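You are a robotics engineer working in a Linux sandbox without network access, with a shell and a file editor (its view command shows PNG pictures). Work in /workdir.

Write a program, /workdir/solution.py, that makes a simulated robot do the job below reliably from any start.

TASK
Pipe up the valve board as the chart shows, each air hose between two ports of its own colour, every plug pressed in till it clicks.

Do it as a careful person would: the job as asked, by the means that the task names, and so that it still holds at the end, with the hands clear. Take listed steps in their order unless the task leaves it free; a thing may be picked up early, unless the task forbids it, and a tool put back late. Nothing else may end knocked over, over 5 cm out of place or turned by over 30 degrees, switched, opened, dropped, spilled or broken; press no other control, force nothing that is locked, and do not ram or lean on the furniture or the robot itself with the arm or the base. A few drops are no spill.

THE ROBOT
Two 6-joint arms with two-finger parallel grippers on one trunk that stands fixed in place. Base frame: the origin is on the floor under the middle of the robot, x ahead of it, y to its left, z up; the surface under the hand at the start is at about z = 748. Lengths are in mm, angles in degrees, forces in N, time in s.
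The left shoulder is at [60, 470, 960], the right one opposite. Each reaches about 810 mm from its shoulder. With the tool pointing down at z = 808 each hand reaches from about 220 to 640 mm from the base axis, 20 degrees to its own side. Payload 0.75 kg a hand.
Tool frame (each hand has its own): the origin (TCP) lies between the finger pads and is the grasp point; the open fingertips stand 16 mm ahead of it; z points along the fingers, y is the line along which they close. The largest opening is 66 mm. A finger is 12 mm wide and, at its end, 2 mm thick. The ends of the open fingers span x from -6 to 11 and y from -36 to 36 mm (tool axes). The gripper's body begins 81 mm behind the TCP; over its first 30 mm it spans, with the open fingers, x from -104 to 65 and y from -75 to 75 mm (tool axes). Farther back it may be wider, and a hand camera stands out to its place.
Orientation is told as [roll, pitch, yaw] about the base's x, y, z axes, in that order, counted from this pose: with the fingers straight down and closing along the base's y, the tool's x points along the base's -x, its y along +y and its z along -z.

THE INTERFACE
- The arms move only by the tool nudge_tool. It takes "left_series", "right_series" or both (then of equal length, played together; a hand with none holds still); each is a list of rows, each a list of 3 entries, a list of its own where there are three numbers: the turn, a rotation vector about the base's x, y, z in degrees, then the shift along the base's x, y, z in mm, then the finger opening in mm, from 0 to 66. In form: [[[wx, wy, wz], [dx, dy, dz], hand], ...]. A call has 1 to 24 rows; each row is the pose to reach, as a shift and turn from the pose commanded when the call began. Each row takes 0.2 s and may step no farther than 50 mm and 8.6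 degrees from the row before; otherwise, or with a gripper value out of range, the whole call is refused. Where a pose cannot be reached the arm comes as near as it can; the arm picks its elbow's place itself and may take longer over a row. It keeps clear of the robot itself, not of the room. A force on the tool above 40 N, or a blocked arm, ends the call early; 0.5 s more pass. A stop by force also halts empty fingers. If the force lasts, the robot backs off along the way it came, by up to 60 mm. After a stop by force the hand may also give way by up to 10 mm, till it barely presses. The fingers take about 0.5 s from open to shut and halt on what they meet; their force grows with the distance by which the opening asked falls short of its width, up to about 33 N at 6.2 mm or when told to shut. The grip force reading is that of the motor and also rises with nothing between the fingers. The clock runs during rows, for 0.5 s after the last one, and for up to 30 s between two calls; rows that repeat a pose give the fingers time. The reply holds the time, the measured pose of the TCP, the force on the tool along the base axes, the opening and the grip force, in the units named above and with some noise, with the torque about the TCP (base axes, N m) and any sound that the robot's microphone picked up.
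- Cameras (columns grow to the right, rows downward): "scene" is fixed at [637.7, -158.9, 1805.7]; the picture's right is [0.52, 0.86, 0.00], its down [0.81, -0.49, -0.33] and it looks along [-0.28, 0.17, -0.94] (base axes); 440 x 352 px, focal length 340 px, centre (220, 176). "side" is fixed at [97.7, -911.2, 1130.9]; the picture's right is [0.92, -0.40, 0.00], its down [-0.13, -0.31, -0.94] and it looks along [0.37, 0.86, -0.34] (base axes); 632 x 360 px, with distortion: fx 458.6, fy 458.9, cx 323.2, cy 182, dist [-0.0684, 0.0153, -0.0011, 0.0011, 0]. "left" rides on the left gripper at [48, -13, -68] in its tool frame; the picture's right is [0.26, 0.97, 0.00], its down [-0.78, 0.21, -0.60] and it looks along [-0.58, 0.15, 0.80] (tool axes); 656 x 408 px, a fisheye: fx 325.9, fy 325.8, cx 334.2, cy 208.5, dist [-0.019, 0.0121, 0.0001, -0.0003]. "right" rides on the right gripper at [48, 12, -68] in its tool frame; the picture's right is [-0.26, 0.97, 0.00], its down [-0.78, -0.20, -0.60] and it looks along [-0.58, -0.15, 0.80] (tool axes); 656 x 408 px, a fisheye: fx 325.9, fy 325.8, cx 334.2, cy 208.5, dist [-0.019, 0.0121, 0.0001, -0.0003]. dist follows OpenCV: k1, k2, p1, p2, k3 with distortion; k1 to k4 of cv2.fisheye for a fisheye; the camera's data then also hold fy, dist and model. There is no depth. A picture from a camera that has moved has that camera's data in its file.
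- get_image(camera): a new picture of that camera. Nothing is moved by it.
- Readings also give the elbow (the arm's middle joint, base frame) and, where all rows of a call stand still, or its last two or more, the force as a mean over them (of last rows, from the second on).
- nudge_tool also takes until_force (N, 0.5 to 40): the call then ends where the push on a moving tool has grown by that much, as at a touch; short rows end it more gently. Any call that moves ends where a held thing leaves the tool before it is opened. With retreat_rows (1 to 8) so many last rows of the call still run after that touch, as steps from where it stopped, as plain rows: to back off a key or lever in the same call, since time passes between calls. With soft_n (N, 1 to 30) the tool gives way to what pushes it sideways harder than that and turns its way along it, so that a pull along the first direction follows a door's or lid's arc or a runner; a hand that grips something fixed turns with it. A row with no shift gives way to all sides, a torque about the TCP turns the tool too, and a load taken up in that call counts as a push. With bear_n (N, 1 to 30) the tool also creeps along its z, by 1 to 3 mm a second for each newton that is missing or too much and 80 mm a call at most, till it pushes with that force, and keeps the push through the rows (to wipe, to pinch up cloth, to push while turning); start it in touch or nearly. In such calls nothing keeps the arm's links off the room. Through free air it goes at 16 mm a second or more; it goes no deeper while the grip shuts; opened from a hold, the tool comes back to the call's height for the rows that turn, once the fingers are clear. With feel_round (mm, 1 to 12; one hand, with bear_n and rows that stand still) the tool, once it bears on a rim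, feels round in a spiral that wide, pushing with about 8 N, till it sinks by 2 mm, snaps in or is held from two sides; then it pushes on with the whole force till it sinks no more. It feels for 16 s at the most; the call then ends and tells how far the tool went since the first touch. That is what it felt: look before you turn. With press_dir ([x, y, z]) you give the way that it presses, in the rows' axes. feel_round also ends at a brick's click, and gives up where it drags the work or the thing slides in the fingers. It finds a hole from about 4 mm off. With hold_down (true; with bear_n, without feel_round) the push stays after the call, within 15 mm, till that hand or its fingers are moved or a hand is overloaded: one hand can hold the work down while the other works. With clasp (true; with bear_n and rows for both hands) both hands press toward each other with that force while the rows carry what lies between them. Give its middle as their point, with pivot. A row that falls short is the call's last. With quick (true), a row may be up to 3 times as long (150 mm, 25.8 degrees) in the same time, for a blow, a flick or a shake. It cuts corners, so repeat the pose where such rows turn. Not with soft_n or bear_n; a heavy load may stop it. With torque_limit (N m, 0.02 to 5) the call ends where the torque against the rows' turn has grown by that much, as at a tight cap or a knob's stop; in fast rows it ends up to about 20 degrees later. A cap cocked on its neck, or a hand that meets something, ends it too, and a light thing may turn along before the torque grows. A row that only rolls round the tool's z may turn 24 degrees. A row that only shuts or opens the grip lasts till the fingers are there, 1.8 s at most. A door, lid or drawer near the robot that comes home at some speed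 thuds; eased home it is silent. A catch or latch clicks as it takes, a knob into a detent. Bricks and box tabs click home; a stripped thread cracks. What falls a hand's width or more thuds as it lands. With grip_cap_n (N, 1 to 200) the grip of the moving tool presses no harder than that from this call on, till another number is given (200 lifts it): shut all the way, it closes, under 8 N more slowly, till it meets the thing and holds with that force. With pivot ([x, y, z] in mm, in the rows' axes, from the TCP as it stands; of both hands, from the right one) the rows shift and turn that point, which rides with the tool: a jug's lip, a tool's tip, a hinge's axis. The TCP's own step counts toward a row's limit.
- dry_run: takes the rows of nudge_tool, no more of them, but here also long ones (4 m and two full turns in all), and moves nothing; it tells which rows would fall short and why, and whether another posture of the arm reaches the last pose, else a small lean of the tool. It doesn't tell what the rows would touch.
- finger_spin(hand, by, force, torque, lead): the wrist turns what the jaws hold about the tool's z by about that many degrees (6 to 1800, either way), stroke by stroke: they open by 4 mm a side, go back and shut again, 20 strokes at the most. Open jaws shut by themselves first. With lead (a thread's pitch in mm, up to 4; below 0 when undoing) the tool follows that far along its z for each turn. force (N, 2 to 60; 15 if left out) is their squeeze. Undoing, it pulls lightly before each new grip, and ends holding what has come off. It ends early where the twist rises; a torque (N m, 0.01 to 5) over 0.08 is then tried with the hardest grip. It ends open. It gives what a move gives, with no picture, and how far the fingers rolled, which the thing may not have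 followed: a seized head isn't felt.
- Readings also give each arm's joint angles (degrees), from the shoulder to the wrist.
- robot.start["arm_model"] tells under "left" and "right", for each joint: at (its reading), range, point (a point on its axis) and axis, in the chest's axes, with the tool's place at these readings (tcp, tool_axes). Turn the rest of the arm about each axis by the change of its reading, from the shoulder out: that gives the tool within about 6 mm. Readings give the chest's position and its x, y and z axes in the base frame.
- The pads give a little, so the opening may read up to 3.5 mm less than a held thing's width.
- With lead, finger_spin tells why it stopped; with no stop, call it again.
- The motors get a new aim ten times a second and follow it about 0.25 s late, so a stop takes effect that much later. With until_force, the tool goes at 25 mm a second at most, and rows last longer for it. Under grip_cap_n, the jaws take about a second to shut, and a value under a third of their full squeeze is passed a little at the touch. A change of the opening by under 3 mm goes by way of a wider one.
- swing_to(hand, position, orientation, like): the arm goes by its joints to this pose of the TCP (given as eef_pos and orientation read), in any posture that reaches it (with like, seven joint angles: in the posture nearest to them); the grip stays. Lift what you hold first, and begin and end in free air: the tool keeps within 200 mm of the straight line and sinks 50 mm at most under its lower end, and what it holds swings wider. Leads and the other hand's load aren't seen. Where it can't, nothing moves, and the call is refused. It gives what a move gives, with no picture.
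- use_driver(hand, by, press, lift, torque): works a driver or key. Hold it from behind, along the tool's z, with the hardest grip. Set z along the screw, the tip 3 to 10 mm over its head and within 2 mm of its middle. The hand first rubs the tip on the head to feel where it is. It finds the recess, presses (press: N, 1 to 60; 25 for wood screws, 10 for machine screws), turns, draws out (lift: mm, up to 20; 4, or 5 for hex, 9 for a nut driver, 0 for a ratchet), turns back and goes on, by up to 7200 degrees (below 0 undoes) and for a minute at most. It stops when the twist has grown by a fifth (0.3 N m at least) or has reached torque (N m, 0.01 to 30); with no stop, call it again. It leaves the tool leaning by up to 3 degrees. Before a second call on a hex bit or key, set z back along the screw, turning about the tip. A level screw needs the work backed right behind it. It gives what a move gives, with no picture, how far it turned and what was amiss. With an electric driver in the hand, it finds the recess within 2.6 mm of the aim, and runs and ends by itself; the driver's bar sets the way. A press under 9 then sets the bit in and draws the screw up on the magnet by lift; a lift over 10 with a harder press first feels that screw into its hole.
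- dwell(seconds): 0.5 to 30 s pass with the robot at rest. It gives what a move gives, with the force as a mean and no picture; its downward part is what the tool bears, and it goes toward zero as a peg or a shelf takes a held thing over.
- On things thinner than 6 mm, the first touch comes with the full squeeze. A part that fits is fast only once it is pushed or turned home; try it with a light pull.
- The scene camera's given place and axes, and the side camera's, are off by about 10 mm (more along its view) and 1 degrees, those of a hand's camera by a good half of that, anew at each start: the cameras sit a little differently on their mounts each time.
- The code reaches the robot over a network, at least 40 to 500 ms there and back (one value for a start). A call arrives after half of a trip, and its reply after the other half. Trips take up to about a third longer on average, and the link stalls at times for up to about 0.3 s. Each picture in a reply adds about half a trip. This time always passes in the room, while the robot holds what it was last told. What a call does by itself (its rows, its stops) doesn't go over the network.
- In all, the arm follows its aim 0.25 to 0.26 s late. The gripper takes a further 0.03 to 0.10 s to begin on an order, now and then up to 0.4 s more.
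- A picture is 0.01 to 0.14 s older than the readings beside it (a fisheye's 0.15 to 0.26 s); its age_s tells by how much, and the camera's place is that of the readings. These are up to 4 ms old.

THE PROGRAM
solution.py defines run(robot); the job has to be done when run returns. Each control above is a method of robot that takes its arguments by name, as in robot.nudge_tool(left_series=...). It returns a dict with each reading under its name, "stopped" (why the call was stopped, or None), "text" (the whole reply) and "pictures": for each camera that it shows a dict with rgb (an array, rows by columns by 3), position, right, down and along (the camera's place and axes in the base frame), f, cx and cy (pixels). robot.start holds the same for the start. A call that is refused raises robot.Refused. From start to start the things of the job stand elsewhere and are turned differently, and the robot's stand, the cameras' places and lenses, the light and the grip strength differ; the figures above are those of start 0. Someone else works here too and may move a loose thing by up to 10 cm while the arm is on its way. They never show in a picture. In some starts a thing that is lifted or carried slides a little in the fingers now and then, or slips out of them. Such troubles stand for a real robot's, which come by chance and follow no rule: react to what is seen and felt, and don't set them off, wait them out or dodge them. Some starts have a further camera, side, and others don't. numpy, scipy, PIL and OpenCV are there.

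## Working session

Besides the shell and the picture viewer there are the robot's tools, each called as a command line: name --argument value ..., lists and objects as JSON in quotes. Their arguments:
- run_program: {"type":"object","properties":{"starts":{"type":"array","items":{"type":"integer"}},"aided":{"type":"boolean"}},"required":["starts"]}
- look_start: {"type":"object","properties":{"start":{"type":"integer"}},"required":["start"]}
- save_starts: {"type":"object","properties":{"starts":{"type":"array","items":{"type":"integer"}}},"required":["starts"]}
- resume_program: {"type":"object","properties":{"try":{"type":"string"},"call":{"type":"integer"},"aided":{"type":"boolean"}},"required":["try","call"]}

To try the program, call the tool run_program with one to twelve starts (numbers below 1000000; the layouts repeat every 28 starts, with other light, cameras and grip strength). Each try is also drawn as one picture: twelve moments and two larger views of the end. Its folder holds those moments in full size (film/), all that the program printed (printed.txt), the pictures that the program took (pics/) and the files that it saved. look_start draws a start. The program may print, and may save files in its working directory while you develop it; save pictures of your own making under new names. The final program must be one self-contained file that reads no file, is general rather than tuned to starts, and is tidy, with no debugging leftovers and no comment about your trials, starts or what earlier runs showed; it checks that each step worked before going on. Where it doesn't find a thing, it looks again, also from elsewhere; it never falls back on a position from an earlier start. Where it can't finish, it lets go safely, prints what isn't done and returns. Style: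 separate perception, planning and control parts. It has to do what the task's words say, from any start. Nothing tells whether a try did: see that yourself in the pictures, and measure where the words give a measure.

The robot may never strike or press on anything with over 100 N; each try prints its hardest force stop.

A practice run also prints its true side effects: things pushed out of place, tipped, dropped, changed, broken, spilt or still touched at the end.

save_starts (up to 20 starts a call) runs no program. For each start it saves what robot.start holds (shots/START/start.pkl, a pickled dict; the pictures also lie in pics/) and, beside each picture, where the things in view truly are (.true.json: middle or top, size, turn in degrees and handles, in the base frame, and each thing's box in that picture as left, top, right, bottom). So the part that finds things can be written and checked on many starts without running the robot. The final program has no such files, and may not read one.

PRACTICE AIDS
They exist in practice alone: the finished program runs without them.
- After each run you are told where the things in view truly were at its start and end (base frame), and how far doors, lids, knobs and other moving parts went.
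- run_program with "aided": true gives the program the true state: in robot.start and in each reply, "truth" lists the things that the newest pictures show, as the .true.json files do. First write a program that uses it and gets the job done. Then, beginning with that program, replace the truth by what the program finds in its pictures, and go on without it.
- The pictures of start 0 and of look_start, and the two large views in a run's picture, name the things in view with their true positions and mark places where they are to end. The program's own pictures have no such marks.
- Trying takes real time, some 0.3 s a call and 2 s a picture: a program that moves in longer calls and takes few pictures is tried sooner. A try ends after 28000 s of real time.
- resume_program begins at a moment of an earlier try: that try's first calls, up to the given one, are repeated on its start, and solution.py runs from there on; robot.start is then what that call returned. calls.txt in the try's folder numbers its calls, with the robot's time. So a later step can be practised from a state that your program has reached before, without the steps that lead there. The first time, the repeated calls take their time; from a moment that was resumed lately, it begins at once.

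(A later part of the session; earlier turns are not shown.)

run_program --starts '[0,3,5,8,12,14,22,23]' --aided true

```text
start 0: the program crashed; ended at 168 s after 148 calls; force stops 0; side effects: none; picture: runs/006_start0/film.png
truly, at the start (base frame, mm): red air hose middle [346.0, 304.0, 746.0]; red hose plug middle [255.0, 225.0, 746.0], turned -39.0 degrees; red hose plug middle [292.0, 197.0, 746.0], turned -37.0 degrees; blue air hose middle [413.0, 336.0, 745.0]; blue hose plug middle [384.0, 223.0, 747.0], turned -10.0 degrees; blue hose plug middle [423.0, 215.0, 746.0], turned -5.0 degrees; yellow air hose middle [347.0, -436.0, 744.0]; yellow hose plug middle [295.0, -327.0, 746.0], turned 16.0 degrees; yellow hose plug middle [330.0, -320.0, 746.0], turned 19.0 degrees; blue air hose middle [409.0, -410.0, 745.0]; blue hose plug middle [398.0, -293.0, 746.0], turned -4.0 degrees; blue hose plug middle [413.0, -292.0, 746.0], turned 6.0 degrees; yellow air hose middle [496.0, 311.0, 744.0]; yellow hose plug middle [457.0, 197.0, 746.0], turned -8.0 degrees; yellow hose plug middle [502.0, 191.0, 746.0], turned -8.0 degrees; blue air hose middle [612.0, 321.0, 744.0]
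truly, at the end (base frame, mm): red air hose middle [346.0, 304.0, 746.0]; red hose plug middle [255.0, 225.0, 746.0], turned -39.0 degrees; red hose plug middle [292.0, 197.0, 746.0], turned -37.0 degrees; blue air hose middle [413.0, 336.0, 745.0]; blue hose plug middle [384.0, 223.0, 747.0], turned -10.0 degrees; blue hose plug middle [423.0, 215.0, 746.0], turned -5.0 degrees; yellow air hose middle [347.0, -436.0, 744.0]; yellow hose plug middle [295.0, -327.0, 746.0], turned 16.0 degrees; yellow hose plug middle [330.0, -320.0, 746.0], turned 19.0 degrees; blue air hose middle [409.0, -410.0, 745.0]; blue hose plug middle [398.0, -293.0, 746.0], turned -4.0 degrees; blue hose plug middle [413.0, -292.0, 746.0], turned 6.0 degrees; yellow air hose middle [496.0, 311.0, 744.0]; yellow hose plug middle [457.0, 197.0, 746.0], turned -8.0 degrees; yellow hose plug middle [502.0, 191.0, 746.0], turned -8.0 degrees; blue air hose middle [612.0, 321.0, 744.0]
 stop None []
right t 159.8 wall 1.0 cmd [ 483.  -120.1  915.7] err [-0.7 -0.5 -7.2] [-0.4  0.6  0. ] F [5.5, 3.7, 1.3] w 12.7 0.0 q [ 48.4  22.8 103.3 -71.   26.2  91.6] stop None []
right t 160.7 wall 1.0 cmd [ 481.3 -121.6  910. ] err [ 0.5 -0.8 -2.8] [-0.1  0.3 -0.1] F [-0.5, -2.2, 3.2] w 12.7 0.0 q [ 48.4  22.8 103.4 -70.6  26.5  91.7] stop None []
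right t 161.7 wall 1.2 cmd [ 479.6 -123.   904.4] err [ 1.1 -0.5 -1.4] [ 0.1  0.1 -0.1] F [2.2, 1.8, 2.5] w 12.7 0.2 q [ 48.4  23.1 103.7 -71.   26.5  92.5] stop None []
right t 162.5 wall 1.1 cmd [ 477.8 -124.5  898.8] err [ 0.9  0.  -1.5] [0.1 0.1 0.3] F [2.9, 1.4, 3.4] w 12.7 0.1 q [ 48.5  23.4 104.  -70.8  26.5  92.5] stop None []
right t 163.4 wall 1.1 cmd [ 476.  -126.1  893.2] err [ 0.4 -0.7 -1.6] [0.1 0.1 0.1] F [2.9, 0.9, 4.2] w 12.7 0.1 q [ 48.6  23.8 104.4 -70.6  26.9  93. ] stop None []
right t 164.4 wall 1.1 cmd [ 474.1 -127.7  887.7] err [ 0.4 -0.7 -2.1] [ 0.1  0.2 -0.1] F [2.8, 1.8, 2.2] w 12.7 0.1 q [ 48.7  24.3 104.6 -70.2  27.3  93.3] stop None []
right t 165.3 wall 1.0 cmd [ 472.2 -129.4  882.2] err [ 0.9 -0.2 -1.3] [0.1 0.1 0.2] F [1.6, 2.7, 4.0] w 12.7 0.1 q [ 48.7  24.6 104.8 -69.9  27.3  93.1] stop None []
right t 166.2 wall 1.1 cmd [ 470.3 -131.1  876.8] err [ 0.   0.  -2.1] [0.1 0.1 0.1] F [3.1, 1.8, 4.8] w 12.7 0.1 q [ 49.   25.  105.1 -69.8  27.7  93.8] stop None []
right t 167.8 wall 1.7 cmd [ 470.3 -131.1  876.8] err [-0.2 -0.4 -2.5] [0.  0.1 0.1] F [2.6, 1.0, 4.1] w 12.7 0.0 q [ 49.   25.  105.2 -69.9  27.7  93.8] stop None []
pic 29 right stair
Traceback (most recent call last):
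  File "solution.py", line 296, in run
    a.swing([300,sg*380,1000],R0)
    ~~~~~~~^^^^^^^^^^^^^^^^^^^^^^
  File "solution.py", line 99, in swing
    s.last=s.r.swing_to(hand=s.side,position=[float(v) for v in p],orientation=[float(v) for v in Rot.from_matrix(R@R0).as_euler('xyz',degrees=True)],**kw)
           ~~~~~~~~~~~~^^^^^^^^^^^^^^^^^^^^^^^^^^^^^^^^^^^^^^^^^^^^^^^^^^^^^^^^^^^^^^^^^^^^^^^^^^^^^^^^^^^^^^^^^^^^^^^^^^^^^^^^^^^^^^^^^^^^^^^^^^^^^^^^^^^^
Refused: it found no way there; nothing moved

start 3: the program ran to its end; ended at 222 s after 149 calls; force stops 0; side effects: none; picture: runs/006_start3/film.png
truly, at the start (base frame, mm): red air hose middle [332.0, 324.0, 748.0]; red hose plug middle [248.0, 236.0, 746.0], turned -32.0 degrees; red hose plug middle [294.0, 209.0, 746.0], turned -34.0 degrees; blue air hose middle [329.0, 318.0, 747.0]; blue hose plug middle [367.0, 211.0, 748.0], turned -157.0 degrees; blue hose plug middle [393.0, 220.0, 747.0], turned -148.0 degrees; yellow air hose middle [369.0, -450.0, 744.0]; yellow hose plug middle [332.0, -336.0, 746.0], turned 7.0 degrees; yellow hose plug middle [377.0, -331.0, 746.0], turned 7.0 degrees; blue air hose middle [468.0, -423.0, 744.0]; blue hose plug middle [419.0, -313.0, 746.0], turned 13.0 degrees; blue hose plug middle [464.0, -303.0, 746.0], turned 13.0 degrees; yellow air hose middle [513.0, 344.0, 744.0]; yellow hose plug middle [469.0, 232.0, 746.0], turned -11.0 degrees; yellow hose plug middle [514.0, 224.0, 746.0], turned -11.0 degrees; blue air hose middle [612.0, 314.0, 744.0]
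truly, at the end (base frame, mm): red air hose middle [332.0, 324.0, 748.0]; red hose plug middle [248.0, 236.0, 746.0], turned -32.0 degrees; red hose plug middle [294.0, 209.0, 746.0], turned -34.0 degrees; blue air hose middle [329.0, 318.0, 747.0]; blue hose plug middle [367.0, 211.0, 748.0], turned -157.0 degrees; blue hose plug middle [393.0, 220.0, 747.0], turned -148.0 degrees; yellow air hose middle [369.0, -450.0, 744.0]; yellow hose plug middle [332.0, -336.0, 746.0], turned 7.0 degrees; yellow hose plug middle [377.0, -331.0, 746.0], turned 7.0 degrees; blue air hose middle [468.0, -423.0, 744.0]; blue hose plug middle [419.0, -313.0, 746.0], turned 13.0 degrees; blue hose plug middle [464.0, -303.0, 746.0], turned 13.0 degrees; yellow air hose middle [513.0, 344.0, 744.0]; yellow hose plug middle [469.0, 232.0, 746.0], turned -11.0 degrees; yellow hose plug middle [514.0, 224.0, 746.0], turned -11.0 degrees; blue air hose middle [612.0, 314.0, 744.0]
-0.2] F [-0.4, 0.9, -6.6] w 13.4 0.0 q [ 52.1  24.9  99.9 -69.4  29.   90.5] stop None []
right t 202.8 wall 2.4 cmd [473.8 -86.7 939.1] err [ -3.2  -3.9 -29.2] [-2.4  2.1 -0.2] F [0.9, 2.1, -5.7] w 13.4 0.1 q [ 52.1  24.8  99.8 -69.5  28.9  90.5] stop None []
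pic 28 right stair
right t 204.5 wall 1.7 cmd [472.3 -88.  933.2] err [ -1.8  -2.3 -22.4] [-1.9  1.5  0.3] F [3.0, 3.7, -5.2] w 13.4 0.0 q [ 52.1  24.8  99.7 -69.4  28.9  90.5] stop None []
right t 205.7 wall 1.6 cmd [470.8 -89.3 927.4] err [ -0.2  -1.  -16.2] [-0.9  1.   0. ] F [6.8, 6.2, -2.0] w 13.4 0.1 q [ 52.1  24.7  99.7 -69.7  28.9  91.6] stop None []
right t 206.9 wall 1.9 cmd [469.2 -90.7 921.5] err [  0.7  -0.6 -11.3] [-0.7  0.7 -0.1] F [5.5, 4.8, 0.1] w 13.4 0.0 q [ 52.2  24.7  99.8 -69.1  29.3  91.4] stop None []
right t 208.2 wall 1.4 cmd [467.6 -92.2 915.7] err [-0.4 -0.5 -7.5] [-0.7  0.5 -0.2] F [0.5, 0.0, 0.8] w 13.4 0.0 q [ 52.5  24.7 100.  -68.5  30.1  91.4] stop None []
right t 209.5 wall 1.4 cmd [465.9 -93.7 910. ] err [-0.4 -0.4 -5.1] [-0.2  0.4 -0.1] F [1.7, 1.1, 2.5] w 13.4 0.0 q [ 52.5  24.7 100.5 -68.5  29.9  91.9] stop None []
right t 210.7 wall 1.6 cmd [464.2 -95.2 904.3] err [ 0.9  0.1 -2.5] [-0.1  0.1 -0.1] F [2.9, 0.6, 4.4] w 13.4 0.0 q [ 52.5  25.  100.5 -68.6  30.3  92.4] stop None []
right t 211.8 wall 1.6 cmd [462.5 -96.8 898.6] err [ 0.8 -0.2 -1.6] [-0.   0.2  0.1] F [0.2, -0.7, 3.6] w 13.4 0.0 q [ 52.6  25.2 100.9 -67.8  30.3  92. ] stop None []
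right t 213.0 wall 1.4 cmd [460.7 -98.5 893. ] err [ 1.2 -0.1 -1.1] [ 0.2  0.3 -0.1] F [2.1, 1.3, 3.9] w 13.4 0.1 q [ 52.6  25.6 100.9 -67.2  30.5  92.1] stop None []
right t 214.2 wall 1.5 cmd [ 458.9 -100.2  887.4] err [ 0.4 -0.4 -1.4] [-0.   0.2 -0.2] F [0.6, -1.6, 3.2] w 13.4 0.1 q [ 52.9  26.  101.3 -67.1  31.2  92.6] stop None []
right t 215.3 wall 1.4 cmd [ 457.  -102.   881.9] err [ 0.3 -0.6 -0.8] [ 0.1  0.2 -0.1] F [0.8, 1.2, 3.5] w 13.4 0.0 q [ 52.9  26.3 101.7 -67.   31.2  92.8] stop None []
right t 216.4 wall 1.5 cmd [ 455.1 -103.8  876.4] err [ 0.1 -1.7 -3.4] [ 0.   0.5 -0.3] F [-1.3, -3.8, 3.3] w 13.4 0.1 q [ 52.9  26.9 102.  -66.5  31.4  93.2] stop None []
right t 218.4 wall 3.0 cmd [ 455.1 -103.8  876.4] err [-0.1 -1.9 -4. ] [-0.1  0.6 -0.4] F [-1.5, -3.7, 2.5] w 13.4 0.0 q [ 52.9  26.9 102.  -66.5  31.4  93.2] stop None []
pic 29 right stair
right t 221.7 wall 4.2 cmd [ 300. -380. 1000.] err [ 2.   1.1 -6.5] [-0.7  1.1  0. ] F [8.1, 4.7, -0.4] w 13.4 0.1 q [ 20.8 -16.5 120.3  -0.3  77.6  20.8] stop None []

start 5: the program ran to its end; ended at 156 s after 148 calls; force stops 0; side effects: none; picture: runs/006_start5/film.png
truly, at the start (base frame, mm): red air hose middle [396.0, 348.0, 750.0]; red hose plug middle [300.0, 283.0, 747.0], turned 117.0 degrees; red hose plug middle [342.0, 247.0, 748.0], turned 168.0 degrees; blue air hose middle [410.0, 370.0, 746.0]; blue hose plug middle [398.0, 252.0, 747.0], turned -1.0 degrees; blue hose plug middle [425.0, 253.0, 746.0], turned -3.0 degrees; yellow air hose middle [353.0, -364.0, 744.0]; yellow hose plug middle [301.0, -256.0, 746.0], turned 15.0 degrees; yellow hose plug middle [345.0, -244.0, 746.0], turned 15.0 degrees; blue air hose middle [439.0, -392.0, 744.0]; blue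 hose plug middle [412.0, -275.0, 746.0], turned 2.0 degrees; blue hose plug middle [458.0, -274.0, 746.0], turned 2.0 degrees; yellow air hose middle [503.0, 356.0, 744.0]; yellow hose plug middle [472.0, 240.0, 746.0], turned -4.0 degrees; yellow hose plug middle [518.0, 237.0, 746.0], turned -4.0 degrees; blue air hose middle [575.0, 352.0, 744.0]
truly, at the end (base frame, mm): red air hose middle [396.0, 348.0, 750.0]; red hose plug middle [300.0, 283.0, 747.0], turned 117.0 degrees; red hose plug middle [342.0, 247.0, 748.0], turned 168.0 degrees; blue air hose middle [410.0, 370.0, 746.0]; blue hose plug middle [398.0, 252.0, 747.0], turned -1.0 degrees; blue hose plug middle [425.0, 253.0, 746.0], turned -3.0 degrees; yellow air hose middle [353.0, -364.0, 744.0]; yellow hose plug middle [301.0, -256.0, 746.0], turned 15.0 degrees; yellow hose plug middle [345.0, -244.0, 746.0], turned 15.0 degrees; blue air hose middle [439.0, -392.0, 744.0]; blue hose plug middle [412.0, -275.0, 746.0], turned 2.0 degrees; blue hose plug middle [458.0, -274.0, 746.0], turned 2.0 degrees; yellow air hose middle [503.0, 356.0, 744.0]; yellow hose plug middle [472.0, 240.0, 746.0], turned -4.0 degrees; yellow hose plug middle [518.0, 237.0, 746.0], turned -4.0 degrees; blue air hose middle [575.0, 352.0, 744.0]
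-33.4] [-2.6  2.1  0.1] F [2.0, 2.5, -5.9] w 13.1 0.1 q [ 51.3  32.3  86.9 -61.2  30.7  80. ] stop None []
right t 143.6 wall 1.7 cmd [509.1 -56.3 941.9] err [ -4.2  -2.6 -32.1] [-2.5  2.1  0. ] F [1.2, 3.7, -5.9] w 13.1 0.0 q [ 51.2  32.3  86.8 -61.2  30.6  80.1] stop None []
pic 28 right stair
right t 144.5 wall 0.9 cmd [507.5 -57.3 935.4] err [ -2.3  -1.7 -25.2] [-1.5  1.6 -0. ] F [5.4, 5.9, -4.5] w 13.1 0.1 q [ 51.2  32.2  86.8 -61.2  30.6  80.8] stop None []
right t 145.3 wall 0.9 cmd [505.8 -58.4 929. ] err [ -0.7  -0.8 -18.9] [-1.3  1.   0.3] F [6.2, 8.8, -2.0] w 13.1 0.0 q [ 51.2  32.2  86.8 -61.1  30.7  80.7] stop None []
right t 146.2 wall 1.2 cmd [504.1 -59.6 922.6] err [  0.5  -0.9 -13.3] [-0.9  0.7  0.1] F [6.0, 6.3, -0.5] w 13.1 0.1 q [ 51.2  32.2  86.8 -60.6  31.   80.8] stop None []
right t 147.0 wall 1.0 cmd [502.3 -60.8 916.3] err [ 1.3 -0.8 -8.4] [-0.5  0.5 -0.1] F [4.3, 4.8, 2.3] w 13.1 0.0 q [ 51.2  32.2  86.9 -60.   31.4  80.8] stop None []
right t 147.8 wall 1.6 cmd [500.5 -62.1 910. ] err [ 1.3 -0.8 -4.6] [-0.3  0.2 -0.3] F [3.1, 3.7, 3.5] w 13.1 0.1 q [ 51.4  32.2  87.1 -59.9  31.9  81.2] stop None []
right t 148.6 wall 1.0 cmd [498.7 -63.4 903.7] err [ 1.6 -0.6 -2.5] [-0.1 -0.  -0.1] F [3.7, 2.2, 3.6] w 13.1 0.0 q [ 51.4  32.4  87.5 -60.   31.9  81.7] stop None []
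right t 149.4 wall 2.5 cmd [496.8 -64.8 897.5] err [ 1.2 -0.7 -2.5] [0.  0.1 0.2] F [2.1, 0.4, 3.5] w 13.1 0.0 q [ 51.5  32.8  87.8 -59.4  31.9  81.6] stop None []
right t 150.3 wall 1.2 cmd [494.8 -66.2 891.4] err [ 0.7 -0.2 -2.8] [-0.1  0.2 -0.2] F [2.0, 1.1, 3.8] w 13.1 0.0 q [ 51.8  33.3  87.9 -59.   32.6  81.9] stop None []
right t 151.1 wall 0.9 cmd [492.8 -67.7 885.2] err [ 0.5 -1.  -2.8] [-0.1  0.2 -0.1] F [1.9, 3.1, 3.5] w 13.1 0.1 q [ 51.8  33.5  88.4 -58.8  32.6  82.1] stop None []
right t 151.9 wall 1.0 cmd [490.8 -69.3 879.2] err [ 0.4 -0.6 -2.7] [-0.1  0.3 -0. ] F [3.3, 2.2, 4.5] w 13.1 0.0 q [ 51.9  33.9  88.6 -58.4  32.9  82.2] stop None []
right t 152.6 wall 0.9 cmd [488.7 -70.9 873.1] err [ 0.1 -1.5 -3.6] [ 0.   0.5 -0.3] F [0.6, -0.5, 3.4] w 13.1 0.0 q [ 52.   34.3  88.9 -58.1  33.2  82.7] stop None []
right t 154.2 wall 1.7 cmd [488.7 -70.9 873.1] err [-0.1 -1.8 -4. ] [-0.   0.5 -0.4] F [-0.2, -1.5, 2.8] w 13.1 0.1 q [ 52.   34.3  89.  -58.   33.2  82.7] stop None []
pic 29 right stair
right t 156.2 wall 2.4 cmd [ 300. -380. 1000.] err [ 2.6  1.1 -5.6] [-0.5  0.8 -0.1] F [10.9, 4.6, 1.5] w 13.1 0.1 q [ 20.7 -16.7 120.3  -0.2  77.4  20.8] stop None []

start 8: the program ran to its end; ended at 166 s after 148 calls; force stops 0; side effects: none; picture: runs/006_start8/film.png
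truly, at the start (base frame, mm): red air hose middle [259.0, 378.0, 744.0]; red hose plug middle [273.0, 259.0, 746.0], turned 18.0 degrees; red hose plug middle [317.0, 273.0, 746.0], turned 18.0 degrees; blue air hose middle [400.0, 363.0, 744.0]; blue hose plug middle [371.0, 247.0, 746.0], turned -3.0 degrees; blue hose plug middle [417.0, 245.0, 746.0], turned -3.0 degrees; yellow air hose middle [304.0, -387.0, 744.0]; yellow hose plug middle [287.0, -268.0, 746.0], turned -3.0 degrees; yellow hose plug middle [333.0, -271.0, 746.0], turned -3.0 degrees; blue air hose middle [384.0, -337.0, 744.0]; blue hose plug middle [375.0, -218.0, 746.0], turned -7.0 degrees; blue hose plug middle [421.0, -223.0, 746.0], turned -7.0 degrees; yellow air hose middle [468.0, 387.0, 744.0]; yellow hose plug middle [456.0, 268.0, 746.0], turned 5.0 degrees; yellow hose plug middle [501.0, 272.0, 746.0], turned 5.0 degrees; blue air hose middle [604.0, 299.0, 744.0]
truly, at the end (base frame, mm): red air hose middle [259.0, 378.0, 744.0]; red hose plug middle [273.0, 259.0, 746.0], turned 18.0 degrees; red hose plug middle [317.0, 273.0, 746.0], turned 18.0 degrees; blue air hose middle [400.0, 363.0, 744.0]; blue hose plug middle [371.0, 247.0, 746.0], turned -3.0 degrees; blue hose plug middle [417.0, 245.0, 746.0], turned -3.0 degrees; yellow air hose middle [304.0, -387.0, 744.0]; yellow hose plug middle [287.0, -268.0, 746.0], turned -3.0 degrees; yellow hose plug middle [333.0, -271.0, 746.0], turned -3.0 degrees; blue air hose middle [384.0, -337.0, 744.0]; blue hose plug middle [375.0, -218.0, 746.0], turned -7.0 degrees; blue hose plug middle [421.0, -223.0, 746.0], turned -7.0 degrees; yellow air hose middle [468.0, 387.0, 744.0]; yellow hose plug middle [456.0,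 268.0, 746.0], turned 5.0 degrees; yellow hose plug middle [501.0, 272.0, 746.0], turned 5.0 degrees; blue air hose middle [604.0, 299.0, 744.0]
30.6] [-2.4  2.2 -0.2] F [-0.3, 1.1, -6.7] w 13.0 0.1 q [ 51.6  26.8  96.5 -67.3  29.1  87.7] stop None []
right t 152.3 wall 2.0 cmd [485.3 -79.5 939.9] err [ -4.2  -3.5 -28.9] [-2.2  2.1 -0.2] F [2.9, 4.3, -5.8] w 13.0 0.0 q [ 51.6  26.6  96.5 -67.3  29.   87.7] stop None []
pic 28 right stair
right t 153.4 wall 1.3 cmd [483.8 -80.8 933.9] err [ -2.2  -2.1 -21.6] [-1.8  1.3  0.2] F [2.8, 4.5, -4.2] w 13.0 0.0 q [ 51.6  26.6  96.4 -67.7  29.   88. ] stop None []
right t 154.2 wall 1.2 cmd [482.2 -82.  927.8] err [ -1.1  -1.4 -16. ] [-1.1  1.   0.2] F [2.6, 2.2, -2.1] w 13.0 0.0 q [ 51.6  26.6  96.4 -67.1  29.1  88.1] stop None []
right t 155.0 wall 1.1 cmd [480.6 -83.3 921.9] err [  0.4  -0.3 -10.7] [-0.4  0.6  0.1] F [5.0, 5.3, 0.9] w 13.0 0.2 q [ 51.6  26.5  96.5 -67.   29.2  88.6] stop None []
right t 155.9 wall 1.8 cmd [478.9 -84.7 915.9] err [ 0.4 -0.6 -6. ] [-0.4  0.5 -0.2] F [1.9, 1.2, 1.2] w 13.0 0.1 q [ 51.8  26.5  96.5 -66.   30.   88.2] stop None []
right t 156.7 wall 1.0 cmd [477.2 -86.2 910. ] err [ 1.1 -0.3 -2.2] [-0.2  0.2  0.1] F [2.8, 1.7, 3.2] w 13.0 0.1 q [ 51.8  26.5  96.8 -66.   30.   88.3] stop None []
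right t 157.5 wall 1.1 cmd [475.4 -87.6 904.1] err [ 0.8 -0.7 -2.6] [-0.1  0.3 -0.1] F [0.0, -2.3, 2.8] w 13.0 0.0 q [ 51.9  27.   97.  -65.4  30.4  88.6] stop None []
right t 158.4 wall 1.1 cmd [473.6 -89.2 898.3] err [ 1.4 -0.9 -0.9] [ 0.2  0.1 -0. ] F [1.5, 2.0, 3.9] w 13.0 0.1 q [ 51.9  27.2  97.5 -65.8  30.4  89.4] stop None []
right t 159.2 wall 1.1 cmd [471.8 -90.8 892.5] err [ 1.1 -0.4 -2.7] [ 0.1  0.3 -0.2] F [-0.9, -1.8, 2.7] w 13.0 0.0 q [ 52.1  27.8  97.6 -65.2  30.7  89.4] stop None []
right t 160.1 wall 1.2 cmd [469.9 -92.5 886.8] err [ 0.7 -0.4 -1.6] [0.1 0.3 0. ] F [2.1, 0.7, 3.3] w 13.0 0.1 q [ 52.1  28.   97.9 -64.7  30.9  89.4] stop None []
right t 160.9 wall 1.1 cmd [468.  -94.2 881.1] err [ 1.  -0.2 -0.7] [-0.2  0.2 -0.1] F [2.6, 0.2, 4.0] w 13.0 0.0 q [ 52.3  28.4  97.9 -64.5  31.6  89.4] stop None []
right t 161.8 wall 0.9 cmd [466.  -95.9 875.5] err [ 0.7 -1.2 -1.5] [-0.2  0.1  0.1] F [2.2, 0.3, 4.7] w 13.0 0.0 q [ 52.4  28.7  98.5 -64.5  31.6  89.9] stop None []
right t 163.4 wall 1.6 cmd [466.  -95.9 875.5] err [ 0.2 -1.6 -2.2] [-0.2  0.2  0.1] F [1.8, -0.1, 2.8] w 13.0 0.0 q [ 52.4  28.8  98.6 -64.5  31.6  89.9] stop None []
pic 29 right stair
right t 165.7 wall 2.6 cmd [ 300. -380. 1000.] err [ 1.8  1.1 -5.9] [-0.7  1.1  0. ] F [10.2, 4.7, 1.2] w 13.0 0.0 q [ 20.8 -16.6 120.2  -0.2  77.6  20.8] stop None []

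start 12: the program ran to its end; ended at 149 s after 145 calls; force stops 10, the hardest at 64 N; side effects: none; picture: runs/006_start12/film.png
truly, at the start (base frame, mm): red air hose middle [293.0, 305.0, 744.0]; red hose plug middle [274.0, 187.0, 746.0], turned 2.0 degrees; red hose plug middle [320.0, 188.0, 746.0], turned 2.0 degrees; blue air hose middle [397.0, 300.0, 744.0]; blue hose plug middle [372.0, 183.0, 746.0], turned -1.0 degrees; blue hose plug middle [417.0, 182.0, 746.0], turned -1.0 degrees; yellow air hose middle [354.0, -410.0, 744.0]; yellow hose plug middle [275.0, -320.0, 746.0], turned 30.0 degrees; yellow hose plug middle [314.0, -296.0, 746.0], turned 30.0 degrees; blue air hose middle [462.0, -407.0, 744.0]; blue hose plug middle [426.0, -293.0, 746.0], turned 8.0 degrees; blue hose plug middle [457.0, -289.0, 746.0], turned 12.0 degrees; yellow air hose middle [499.0, 334.0, 744.0]; yellow hose plug middle [471.0, 217.0, 746.0], turned -3.0 degrees; yellow hose plug middle [517.0, 215.0, 746.0], turned -3.0 degrees; blue air hose middle [605.0, 250.0, 744.0]
truly, at the end (base frame, mm): red air hose middle [293.0, 305.0, 744.0]; red hose plug middle [274.0, 187.0, 746.0], turned 2.0 degrees; red hose plug middle [320.0, 188.0, 746.0], turned 2.0 degrees; blue air hose middle [397.0, 300.0, 744.0]; blue hose plug middle [372.0, 183.0, 746.0], turned -1.0 degrees; blue hose plug middle [417.0, 182.0, 746.0], turned -1.0 degrees; yellow air hose middle [354.0, -410.0, 744.0]; yellow hose plug middle [275.0, -320.0, 746.0], turned 30.0 degrees; yellow hose plug middle [314.0, -296.0, 746.0], turned 30.0 degrees; blue air hose middle [462.0, -407.0, 744.0]; blue hose plug middle [426.0, -293.0, 746.0], turned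 8.0 degrees; blue hose plug middle [457.0, -289.0, 746.0], turned 12.0 degrees; yellow air hose middle [499.0, 334.0, 744.0]; yellow hose plug middle [471.0, 217.0, 746.0], turned -3.0 degrees; yellow hose plug middle [517.0, 215.0, 746.0], turned -3.0 degrees; blue air hose middle [605.0, 250.0, 744.0]
.6 12.9] F [4.9, 5.1, 0.1] w 12.7 0.0 q [ 48.2  21.8 102.9  10.1  43.9  17.4] stop None ['stops so far: 10, the hardest at 64 N']
right t 139.6 wall 0.9 cmd [485.2 -94.7 921.8] err [-142.   -21.2  -71.3] [-5.3 44.4 12.9] F [3.0, 4.4, 2.1] w 12.7 0.1 q [ 48.2  21.8 103.1  10.2  43.9  17.5] stop None ['stops so far: 10, the hardest at 64 N']
right t 140.4 wall 1.1 cmd [483.5 -96.1 915.9] err [-141.6  -20.6  -67.3] [-4.4 44.1 12.5] F [0.0, 0.4, 4.9] w 12.7 0.0 q [ 48.2  21.8 103.5  10.5  43.5  18. ] stop None ['stops so far: 10, the hardest at 64 N']
right t 141.2 wall 0.9 cmd [481.8 -97.5 910. ] err [-140.7  -20.2  -67. ] [-3.9 44.  12.3] F [0.9, 0.7, 5.9] w 12.7 0.2 q [ 48.2  22.4 103.8  10.5  43.1  18.3] stop None ['stops so far: 10, the hardest at 64 N']
right t 141.9 wall 0.8 cmd [480.1 -99.  904.2] err [-140.4  -20.   -66.7] [-3.6 44.1 12.1] F [-0.2, -0.1, 3.7] w 12.7 0.1 q [ 48.2  23.  104.   10.6  42.9  18.6] stop None ['stops so far: 10, the hardest at 64 N']
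right t 142.7 wall 0.9 cmd [ 478.3 -100.5  898.4] err [-141.3  -19.1  -66.4] [-3.  44.4 12.1] F [0.0, 1.7, 5.0] w 12.7 0.1 q [ 48.2  23.6 104.3  11.5  42.7  18.3] stop None ['stops so far: 10, the hardest at 64 N']
right t 143.5 wall 1.0 cmd [ 476.4 -102.1  892.7] err [-141.1  -19.7  -66.9] [-2.6 44.3 11.9] F [1.1, 0.5, 5.4] w 12.7 0.1 q [ 48.2  24.1 104.8  11.5  42.1  18.5] stop None ['stops so far: 10, the hardest at 64 N']
right t 144.3 wall 1.0 cmd [ 474.5 -103.7  887. ] err [-141.   -19.9  -67. ] [-2.4 44.5 11.6] F [1.2, 1.7, 4.8] w 12.7 0.0 q [ 48.2  24.8 105.   11.7  42.1  18.8] stop None ['stops so far: 10, the hardest at 64 N']
right t 145.1 wall 1.1 cmd [ 472.6 -105.4  881.3] err [-141.   -20.5  -66.6] [-2.  44.5 11.3] F [0.2, -0.9, 4.1] w 12.7 0.0 q [ 48.2  25.3 105.4  11.7  41.8  19.2] stop None ['stops so far: 10, the hardest at 64 N']
right t 145.9 wall 1.5 cmd [ 470.6 -107.1  875.7] err [-139.7  -18.7  -63.4] [-1.1 44.3 11. ] F [-4.5, -5.2, 10.1] w 12.7 0.7 q [ 48.1  25.5 105.6  12.2  41.5  19.3] stop None ['stops so far: 10, the hardest at 64 N']
right t 147.4 wall 1.7 cmd [ 470.6 -107.1  875.7] err [-139.7  -18.7  -63.4] [-0.9 44.4 10.9] F [3.9, 3.4, 13.9] w 12.6 0.1 q [ 48.1  25.5 105.6  12.3  41.5  19.4] stop None ['stops so far: 10, the hardest at 64 N']
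pic 28 right stair
right t 149.2 wall 2.1 cmd [ 300. -380. 1000.] err [ 1.7  2.7 -6.6] [-0.1  1.   0.3] F [9.6, 5.7, 0.8] w 12.8 0.0 q [ 20.8 -16.7 120.4   0.2  77.3  20.4] stop None ['stops so far: 10, the hardest at 64 N']

start 14: the program ran to its end; ended at 192 s after 146 calls; force stops 0; side effects: none; picture: runs/006_start14/film.png
truly, at the start (base frame, mm): red air hose middle [309.0, 338.0, 744.0]; red hose plug middle [277.0, 223.0, 746.0], turned -5.0 degrees; red hose plug middle [323.0, 219.0, 746.0], turned -5.0 degrees; blue air hose middle [416.0, 302.0, 744.0]; blue hose plug middle [363.0, 195.0, 746.0], turned -15.0 degrees; blue hose plug middle [408.0, 183.0, 746.0], turned -15.0 degrees; yellow air hose middle [261.0, -425.0, 744.0]; yellow hose plug middle [279.0, -306.0, 746.0], turned -20.0 degrees; yellow hose plug middle [323.0, -322.0, 746.0], turned -20.0 degrees; blue air hose middle [357.0, -398.0, 744.0]; blue hose plug middle [389.0, -282.0, 746.0], turned -27.0 degrees; blue hose plug middle [430.0, -303.0, 746.0], turned -27.0 degrees; yellow air hose middle [501.0, 346.0, 744.0]; yellow hose plug middle [469.0, 230.0, 746.0], turned -4.0 degrees; yellow hose plug middle [515.0, 227.0, 746.0], turned -4.0 degrees; blue air hose middle [585.0, 321.0, 744.0]
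truly, at the end (base frame, mm): red air hose middle [309.0, 338.0, 744.0]; red hose plug middle [277.0, 223.0, 746.0], turned -5.0 degrees; red hose plug middle [323.0, 219.0, 746.0], turned -5.0 degrees; blue air hose middle [416.0, 302.0, 744.0]; blue hose plug middle [363.0, 195.0, 746.0], turned -15.0 degrees; blue hose plug middle [408.0, 183.0, 746.0], turned -15.0 degrees; yellow air hose middle [261.0, -425.0, 744.0]; yellow hose plug middle [279.0, -306.0, 746.0], turned -20.0 degrees; yellow hose plug middle [323.0, -322.0, 746.0], turned -20.0 degrees; blue air hose middle [357.0, -398.0, 744.0]; blue hose plug middle [389.0, -282.0, 746.0], turned -27.0 degrees; blue hose plug middle [430.0, -303.0, 746.0], turned -27.0 degrees; yellow air hose middle [501.0, 346.0, 744.0]; yellow hose plug middle [469.0, 230.0, 746.0], turned -4.0 degrees; yellow hose plug middle [515.0, 227.0, 746.0], turned -4.0 degrees; blue air hose middle [585.0, 321.0, 744.0]
 w 12.7 0.1 q [ 49.5  24.5 100.1 -69.6  26.9  89. ] stop None []
right t 175.0 wall 1.6 cmd [ 488.4 -100.1  939.3] err [ -3.2  -3.  -27.1] [-2.1  2.1 -0.1] F [-0.4, -0.3, -6.1] w 12.7 0.0 q [ 49.5  24.5 100.  -69.6  26.9  89. ] stop None []
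pic 27 right stair
right t 176.5 wall 1.4 cmd [ 486.9 -101.3  933.4] err [ -1.4  -1.4 -20.4] [-1.6  1.3  0.2] F [1.5, 1.6, -4.5] w 12.7 0.1 q [ 49.5  24.4  99.9 -69.8  26.9  89.3] stop None []
right t 177.6 wall 1.3 cmd [ 485.3 -102.6  927.5] err [ -0.5  -1.2 -14.6] [-1.2  1.1 -0. ] F [3.1, 3.3, -2.2] w 12.7 0.0 q [ 49.6  24.4  99.9 -69.3  27.4  89.5] stop None []
right t 178.7 wall 1.8 cmd [ 483.7 -103.9  921.6] err [ 0.2  0.4 -9.1] [-0.8  0.6  0.2] F [4.5, 3.6, 1.7] w 12.7 0.0 q [ 49.7  24.4  99.9 -69.1  27.4  89.5] stop None []
right t 179.7 wall 1.2 cmd [ 482.1 -105.3  915.8] err [ 0.5 -0.1 -5.6] [-0.3  0.3  0.1] F [4.4, 3.2, 1.7] w 12.7 0.0 q [ 49.7  24.4 100.4 -69.2  27.5  90.3] stop None []
right t 180.7 wall 1.1 cmd [ 480.3 -106.7  910. ] err [ 0.9 -0.5 -2.3] [-0.1  0.2 -0.1] F [-0.3, -2.1, 3.1] w 12.7 0.0 q [ 49.8  24.4 100.5 -68.5  27.9  90.1] stop None []
right t 181.7 wall 1.1 cmd [ 478.6 -108.1  904.3] err [ 1.5 -0.4 -1.4] [-0.   0.   0.1] F [2.2, 2.2, 5.2] w 12.7 0.0 q [ 49.8  24.7 100.8 -68.7  28.   90.6] stop None []
right t 182.7 wall 1.1 cmd [ 476.8 -109.7  898.6] err [ 2.  -0.1 -2.5] [-0.2  0.1 -0. ] F [2.2, 2.1, 3.3] w 12.7 0.2 q [ 49.9  25.4 100.9 -68.3  28.5  90.7] stop None []
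right t 183.8 wall 1.3 cmd [ 475.  -111.2  892.9] err [ 1.1 -1.1 -2.6] [ 0.2  0.2 -0.2] F [2.0, 1.7, 4.2] w 12.7 0.1 q [ 50.   25.6 101.5 -68.3  28.5  91.6] stop None []
right t 184.8 wall 1.3 cmd [ 473.1 -112.9  887.3] err [ 1.  -0.8 -2.4] [-0.   0.1  0.2] F [1.7, 1.4, 4.2] w 12.7 0.1 q [ 50.1  25.9 101.8 -67.9  28.6  91.4] stop None []
right t 185.9 wall 1.4 cmd [ 471.2 -114.6  881.7] err [ 0.9 -0.7 -2.3] [-0.1  0.2 -0. ] F [2.2, 2.1, 3.1] w 12.7 0.0 q [ 50.2  26.4 101.9 -67.5  29.   91.6] stop None []
right t 187.0 wall 1.3 cmd [ 469.3 -116.3  876.2] err [ 0.9 -0.8 -2.2] [-0.1  0.3 -0.1] F [0.3, -0.2, 3.6] w 12.7 0.1 q [ 50.3  26.8 102.  -66.8  29.5  91.5] stop None []
right t 188.9 wall 2.0 cmd [ 469.3 -116.3  876.2] err [ 0.5 -1.1 -2.9] [-0.2  0.3 -0.2] F [-0.5, -1.0, 2.4] w 12.7 0.1 q [ 50.4  26.8 102.  -66.8  29.5  91.5] stop None []
pic 28 right stair
right t 191.7 wall 2.7 cmd [ 300. -380. 1000.] err [ 3.   0.8 -5.1] [-0.5  0.9 -0.1] F [10.5, 4.3, 1.6] w 12.7 0.2 q [ 20.6 -16.7 120.2  -0.1  77.5  20.7] stop None []

start 22: the program ran to its end; ended at 168 s after 148 calls; force stops 0; side effects: none; picture: runs/006_start22/film.png
truly, at the start (base frame, mm): red air hose middle [256.0, 333.0, 744.0]; red hose plug middle [256.0, 213.0, 746.0], turned 11.0 degrees; red hose plug middle [301.0, 222.0, 746.0], turned 11.0 degrees; blue air hose middle [378.0, 292.0, 744.0]; blue hose plug middle [343.0, 177.0, 746.0], turned -6.0 degrees; blue hose plug middle [389.0, 173.0, 746.0], turned -6.0 degrees; yellow air hose middle [307.0, -386.0, 744.0]; yellow hose plug middle [302.0, -266.0, 746.0], turned -9.0 degrees; yellow hose plug middle [348.0, -273.0, 746.0], turned -9.0 degrees; blue air hose middle [474.0, -401.0, 744.0]; blue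 hose plug middle [420.0, -294.0, 746.0], turned 15.0 degrees; blue hose plug middle [464.0, -281.0, 746.0], turned 15.0 degrees; yellow air hose middle [474.0, 321.0, 744.0]; yellow hose plug middle [440.0, 206.0, 746.0], turned -6.0 degrees; yellow hose plug middle [486.0, 202.0, 746.0], turned -6.0 degrees; blue air hose middle [577.0, 352.0, 744.0]
truly, at the end (base frame, mm): red air hose middle [256.0, 333.0, 744.0]; red hose plug middle [256.0, 213.0, 746.0], turned 11.0 degrees; red hose plug middle [301.0, 222.0, 746.0], turned 11.0 degrees; blue air hose middle [378.0, 292.0, 744.0]; blue hose plug middle [343.0, 177.0, 746.0], turned -6.0 degrees; blue hose plug middle [389.0, 173.0, 746.0], turned -6.0 degrees; yellow air hose middle [307.0, -386.0, 744.0]; yellow hose plug middle [302.0, -266.0, 746.0], turned -9.0 degrees; yellow hose plug middle [348.0, -273.0, 746.0], turned -9.0 degrees; blue air hose middle [474.0, -401.0, 744.0]; blue hose plug middle [420.0, -294.0, 746.0], turned 15.0 degrees; blue hose plug middle [464.0, -281.0, 746.0], turned 15.0 degrees; yellow air hose middle [474.0, 321.0, 744.0]; yellow hose plug middle [440.0, 206.0, 746.0], turned -6.0 degrees; yellow hose plug middle [486.0, 202.0, 746.0], turned -6.0 degrees; blue air hose middle [577.0, 352.0, 744.0]
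2] w 12.6 0.1 q [ 46.6  23.7 101.8 -71.5  24.5  89.1] stop None []
right t 153.9 wall 1.4 cmd [ 501.2 -118.5  939.2] err [ -4.5  -3.5 -27.8] [-2.2  2.  -0. ] F [1.3, 2.5, -5.6] w 12.6 0.1 q [ 46.6  23.6 101.7 -71.6  24.4  89.1] stop None []
pic 28 right stair
right t 154.9 wall 1.1 cmd [ 499.7 -119.6  933.3] err [ -2.5  -2.4 -21. ] [-1.5  1.3  0. ] F [4.8, 3.4, -3.0] w 12.6 0.2 q [ 46.6  23.6 101.7 -72.   24.4  90. ] stop None []
right t 155.8 wall 1.1 cmd [ 498.1 -120.8  927.4] err [ -1.7  -2.5 -16.1] [-1.1  1.2 -0. ] F [0.9, -0.6, -2.8] w 12.6 0.0 q [ 46.6  23.6 101.7 -70.8  24.8  89.3] stop None []
right t 156.6 wall 1.4 cmd [ 496.4 -122.   921.6] err [ -0.3  -1.6 -10.7] [-0.7  0.8  0.1] F [4.4, 3.1, 1.2] w 12.6 0.0 q [ 46.6  23.5 101.7 -70.5  24.8  89.2] stop None []
right t 157.4 wall 1.0 cmd [ 494.7 -123.3  915.8] err [ 0.5 -1.6 -6.3] [-0.5  0.6  0.1] F [2.2, 0.6, 2.0] w 12.6 0.1 q [ 46.7  23.5 101.7 -69.6  25.2  88.7] stop None []
right t 158.3 wall 1.2 cmd [ 493.  -124.7  910. ] err [ 1.2 -0.6 -1.8] [ 0.2  0.1 -0.1] F [2.8, 1.4, 3.9] w 12.6 0.0 q [ 46.8  23.5 102.  -70.2  25.3  90.3] stop None []
right t 159.1 wall 1.0 cmd [ 491.2 -126.1  904.3] err [ 2.  -0.6 -1.4] [ 0.  -0.1  0.1] F [1.5, 0.3, 3.4] w 12.6 0.1 q [ 46.8  24.  102.2 -69.9  25.5  90.1] stop None []
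right t 160.0 wall 0.9 cmd [ 489.4 -127.5  898.6] err [ 1.5 -0.1 -1.7] [-0.1 -0.  -0.1] F [2.7, 0.7, 4.3] w 12.6 0.1 q [ 47.1  24.5 102.2 -69.4  26.1  90.2] stop None []
right t 160.9 wall 3.2 cmd [ 487.6 -129.   892.9] err [ 1.4  0.7 -1.8] [-0.1  0.   0.1] F [2.0, 1.4, 3.0] w 12.6 0.0 q [ 47.2  24.9 102.5 -69.1  26.2  90.3] stop None []
right t 161.8 wall 0.9 cmd [ 485.7 -130.6  887.3] err [ 1.3 -0.  -0.7] [ 0.1  0.3 -0.2] F [1.3, -0.6, 2.6] w 12.6 0.2 q [ 47.2  25.1 102.6 -67.7  26.6  89.8] stop None []
right t 162.6 wall 1.0 cmd [ 483.7 -132.2  881.8] err [ 0.6  0.2 -0.2] [-0.   0.1  0. ] F [1.9, 0.0, 3.3] w 12.6 0.2 q [ 47.4  25.4 103.1 -68.2  26.7  90.5] stop None []
right t 163.4 wall 1.0 cmd [ 481.7 -133.8  876.2] err [ 0.8  0.6 -0.7] [-0.2 -0.  -0. ] F [2.5, 1.8, 3.2] w 12.6 0.1 q [ 47.6  26.  103.2 -68.2  27.3  91. ] stop None []
right t 165.1 wall 1.5 cmd [ 481.7 -133.8  876.2] err [-0.  -0.3 -2.2] [-0.3  0.1  0. ] F [1.2, 2.0, 3.1] w 12.6 0.1 q [ 47.6  26.  103.5 -68.2  27.3  91. ] stop None []
pic 29 right stair
right t 167.6 wall 1.9 cmd [ 300. -380. 1000.] err [ 3.   0.7 -5.1] [-0.5  0.8  0. ] F [10.7, 4.8, 2.0] w 12.6 0.0 q [ 20.7 -16.7 120.2  -0.2  77.5  20.6] stop None []

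start 23: the program ran to its end; ended at 160 s after 148 calls; force stops 0; side effects: none; picture: runs/006_start23/film.png
truly, at the start (base frame, mm): red air hose middle [267.0, 396.0, 744.0]; red hose plug middle [296.0, 279.0, 746.0], turned 25.0 degrees; red hose plug middle [338.0, 298.0, 746.0], turned 25.0 degrees; blue air hose middle [392.0, 351.0, 744.0]; blue hose plug middle [382.0, 232.0, 746.0], turned 6.0 degrees; blue hose plug middle [427.0, 237.0, 746.0], turned 6.0 degrees; yellow air hose middle [279.0, -356.0, 744.0]; yellow hose plug middle [278.0, -236.0, 746.0], turned -11.0 degrees; yellow hose plug middle [323.0, -244.0, 746.0], turned -11.0 degrees; blue air hose middle [482.0, -377.0, 744.0]; blue hose plug middle [416.0, -277.0, 746.0], turned 23.0 degrees; blue hose plug middle [459.0, -259.0, 746.0], turned 23.0 degrees; yellow air hose middle [512.0, 376.0, 744.0]; yellow hose plug middle [470.0, 263.0, 746.0], turned -10.0 degrees; yellow hose plug middle [515.0, 256.0, 746.0], turned -10.0 degrees; blue air hose middle [586.0, 341.0, 744.0]
truly, at the end (base frame, mm): red air hose middle [267.0, 396.0, 744.0]; red hose plug middle [296.0, 279.0, 746.0], turned 25.0 degrees; red hose plug middle [338.0, 298.0, 746.0], turned 25.0 degrees; blue air hose middle [392.0, 351.0, 744.0]; blue hose plug middle [382.0, 232.0, 746.0], turned 6.0 degrees; blue hose plug middle [427.0, 237.0, 746.0], turned 6.0 degrees; yellow air hose middle [279.0, -356.0, 744.0]; yellow hose plug middle [278.0, -236.0, 746.0], turned -11.0 degrees; yellow hose plug middle [323.0, -244.0, 746.0], turned -11.0 degrees; blue air hose middle [482.0, -377.0, 744.0]; blue hose plug middle [416.0, -277.0, 746.0], turned 23.0 degrees; blue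 hose plug middle [459.0, -259.0, 746.0], turned 23.0 degrees; yellow air hose middle [512.0, 376.0, 744.0]; yellow hose plug middle [470.0, 263.0, 746.0], turned -10.0 degrees; yellow hose plug middle [515.0, 256.0, 746.0], turned -10.0 degrees; blue air hose middle [586.0, 341.0, 744.0]
-32.2] [-2.8  2.4 -0.3] F [-1.4, 0.4, -5.6] w 13.7 0.1 q [ 51.7  31.   88.9 -61.8  30.9  81.3] stop None []
right t 146.9 wall 1.4 cmd [501.  -58.6 941.4] err [ -3.4  -3.4 -30.4] [-2.5  2.  -0.1] F [1.9, 4.8, -4.7] w 13.7 0.0 q [ 51.7  31.   88.9 -62.4  30.7  81.8] stop None []
pic 28 right stair
right t 147.8 wall 1.1 cmd [499.4 -59.7 935. ] err [ -1.7  -2.1 -23.5] [-1.9  1.4  0.1] F [5.4, 6.7, -3.3] w 13.7 0.0 q [ 51.7  30.9  88.8 -62.5  30.6  82.2] stop None []
right t 148.6 wall 1.0 cmd [497.8 -60.8 928.7] err [ -0.6  -2.3 -17.8] [-1.4  1.1 -0.1] F [2.2, 1.2, -2.3] w 13.7 0.1 q [ 51.7  30.9  88.9 -61.9  31.   82.3] stop None []
right t 149.4 wall 1.0 cmd [496.1 -62.  922.4] err [  0.7  -1.2 -11.8] [-0.8  0.8  0.1] F [5.8, 5.2, -0.3] w 13.7 0.1 q [ 51.7  30.9  88.9 -61.7  31.   82.4] stop None []
right t 150.2 wall 1.0 cmd [494.3 -63.3 916.2] err [ 1.1 -0.1 -6.8] [-0.5  0.5  0.1] F [3.0, 2.2, 2.1] w 13.7 0.1 q [ 51.8  30.9  88.9 -61.3  31.4  82.6] stop None []
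right t 151.0 wall 1.4 cmd [492.6 -64.6 910. ] err [ 1.1  0.2 -3. ] [-0.2  0.  -0. ] F [2.6, 2.6, 3.0] w 13.7 0.1 q [ 52.   31.   89.2 -61.4  31.8  83.1] stop None []
right t 151.8 wall 0.9 cmd [490.7 -66.  903.8] err [ 0.9 -0.4 -2.5] [ 0.2  0.4 -0.2] F [2.1, 0.1, 3.1] w 13.7 0.0 q [ 52.   31.2  89.5 -60.6  31.9  83.3] stop None []
right t 152.6 wall 0.9 cmd [488.9 -67.5 897.7] err [ 1.3  0.2 -2.9] [0.1 0.2 0.1] F [3.0, 1.7, 2.8] w 13.7 0.0 q [ 52.1  31.7  89.7 -60.8  32.   83.7] stop None []
right t 153.5 wall 1.2 cmd [487.  -69.  891.6] err [-0.2  0.1 -3.3] [-0.1  0.2 -0. ] F [1.4, 0.4, 2.7] w 13.7 0.1 q [ 52.4  32.1  90.2 -60.7  32.5  84.2] stop None []
right t 154.4 wall 1.1 cmd [485.  -70.5 885.6] err [-0.4 -0.9 -4.4] [-0.1  0.3 -0. ] F [0.3, -1.9, 3.1] w 13.7 0.1 q [ 52.4  32.5  90.6 -60.4  32.6  84.4] stop None []
right t 155.2 wall 0.9 cmd [483.  -72.2 879.6] err [ 0.6 -0.3 -3.1] [ 0.2  0.2 -0.2] F [2.7, 1.4, 3.5] w 13.7 0.0 q [ 52.5  32.9  90.7 -60.2  32.7  84.9] stop None []
right t 156.2 wall 1.2 cmd [481.  -73.8 873.7] err [ 0.4 -0.7 -3.1] [ 0.1  0.2 -0.1] F [1.1, 0.2, 3.5] w 13.7 0.1 q [ 52.5  33.2  91.1 -60.   32.8  85. ] stop None []
right t 157.8 wall 1.7 cmd [481.  -73.8 873.7] err [-0.3 -1.1 -4.4] [ 0.   0.4 -0.1] F [0.0, -0.4, 3.3] w 13.7 0.1 q [ 52.5  33.2  91.1 -59.8  32.9  84.9] stop None []
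pic 29 right stair
right t 159.8 wall 3.8 cmd [ 300. -380. 1000.] err [ 2.7  0.7 -5.5] [-0.7  0.5  0.1] F [10.0, 5.4, 1.7] w 13.7 0.0 q [ 20.9 -16.8 120.3  -0.5  77.3  20.8] stop None []
```

```bash
cd /workdir; ls -la --time-style=full-iso runs/006*/printed.txt runs/006*/solution.py; grep -c . runs/006*/printed.txt; grep -h "refused\|skip" runs/006*/printed.txt | head -20
```

```text
-rw-r--r-- 1 agent agent 21256 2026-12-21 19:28:48.156612076 +0000 runs/006_start0/printed.txt
-rw-r--r-- 1 agent agent 19215 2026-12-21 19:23:44.734935373 +0000 runs/006_start0/solution.py
-rw-r--r-- 1 agent agent 27411 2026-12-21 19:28:21.628611162 +0000 runs/006_start12/printed.txt
-rw-r--r-- 1 agent agent 19215 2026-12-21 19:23:44.451628974 +0000 runs/006_start12/solution.py
-rw-r--r-- 1 agent agent 20187 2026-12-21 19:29:30.656613541 +0000 runs/006_start14/printed.txt
-rw-r--r-- 1 agent agent 19215 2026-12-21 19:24:28.041461858 +0000 runs/006_start14/solution.py
-rw-r--r-- 1 agent agent 20531 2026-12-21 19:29:13.416612947 +0000 runs/006_start22/printed.txt
-rw-r--r-- 1 agent agent 19215 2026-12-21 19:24:29.528025149 +0000 runs/006_start22/solution.py
-rw-r--r-- 1 agent agent 20374 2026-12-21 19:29:04.416612637 +0000 runs/006_start23/printed.txt
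-rw-r--r-- 1 agent agent 19215 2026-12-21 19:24:26.604016257 +0000 runs/006_start23/solution.py
-rw-r--r-- 1 agent agent 20432 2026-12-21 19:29:37.264613769 +0000 runs/006_start3/printed.txt
-rw-r--r-- 1 agent agent 19215 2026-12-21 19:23:43.299945675 +0000 runs/006_start3/solution.py
-rw-r--r-- 1 agent agent 20370 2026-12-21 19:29:14.932612999 +0000 runs/006_start5/printed.txt
-rw-r--r-- 1 agent agent 19215 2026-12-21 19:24:30.813722328 +0000 runs/006_start5/solution.py
-rw-r--r-- 1 agent agent 20344 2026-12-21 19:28:48.200612078 +0000 runs/006_start8/printed.txt
-rw-r--r-- 1 agent agent 19215 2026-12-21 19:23:44.966556662 +0000 runs/006_start8/solution.py
runs/006_start0/printed.txt:169
runs/006_start12/printed.txt:151
runs/006_start14/printed.txt:151
runs/006_start22/printed.txt:153
runs/006_start23/printed.txt:153
runs/006_start3/printed.txt:153
runs/006_start5/printed.txt:153
runs/006_start8/printed.txt:153
skip [441.32 -41.56 990.  ]
skip [441.32  -1.56 920.  ]
skip [441.82 -17.5  990.  ]
skip [441.82  22.5  920.  ]
skip [441.82 -57.5  990.  ]
skip [440.35 -26.67 990.  ]
skip [440.35  13.33 920.  ]
refused it found no way there; nothing moved
skip [453.02 -44.67 990.  ]
skip [453.02  -4.67 920.  ]
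skip [452.57  15.36 990.  ]
skip [452.57 -24.64 990.  ]
skip [425.92 -13.66 990.  ]
refused it found no way there; nothing moved
skip [460.53  17.94 990.  ]
skip [460.53 -22.06 990.  ]
skip [437.17  -6.15 990.  ]
skip [437.17 -46.15 990.  ]
```

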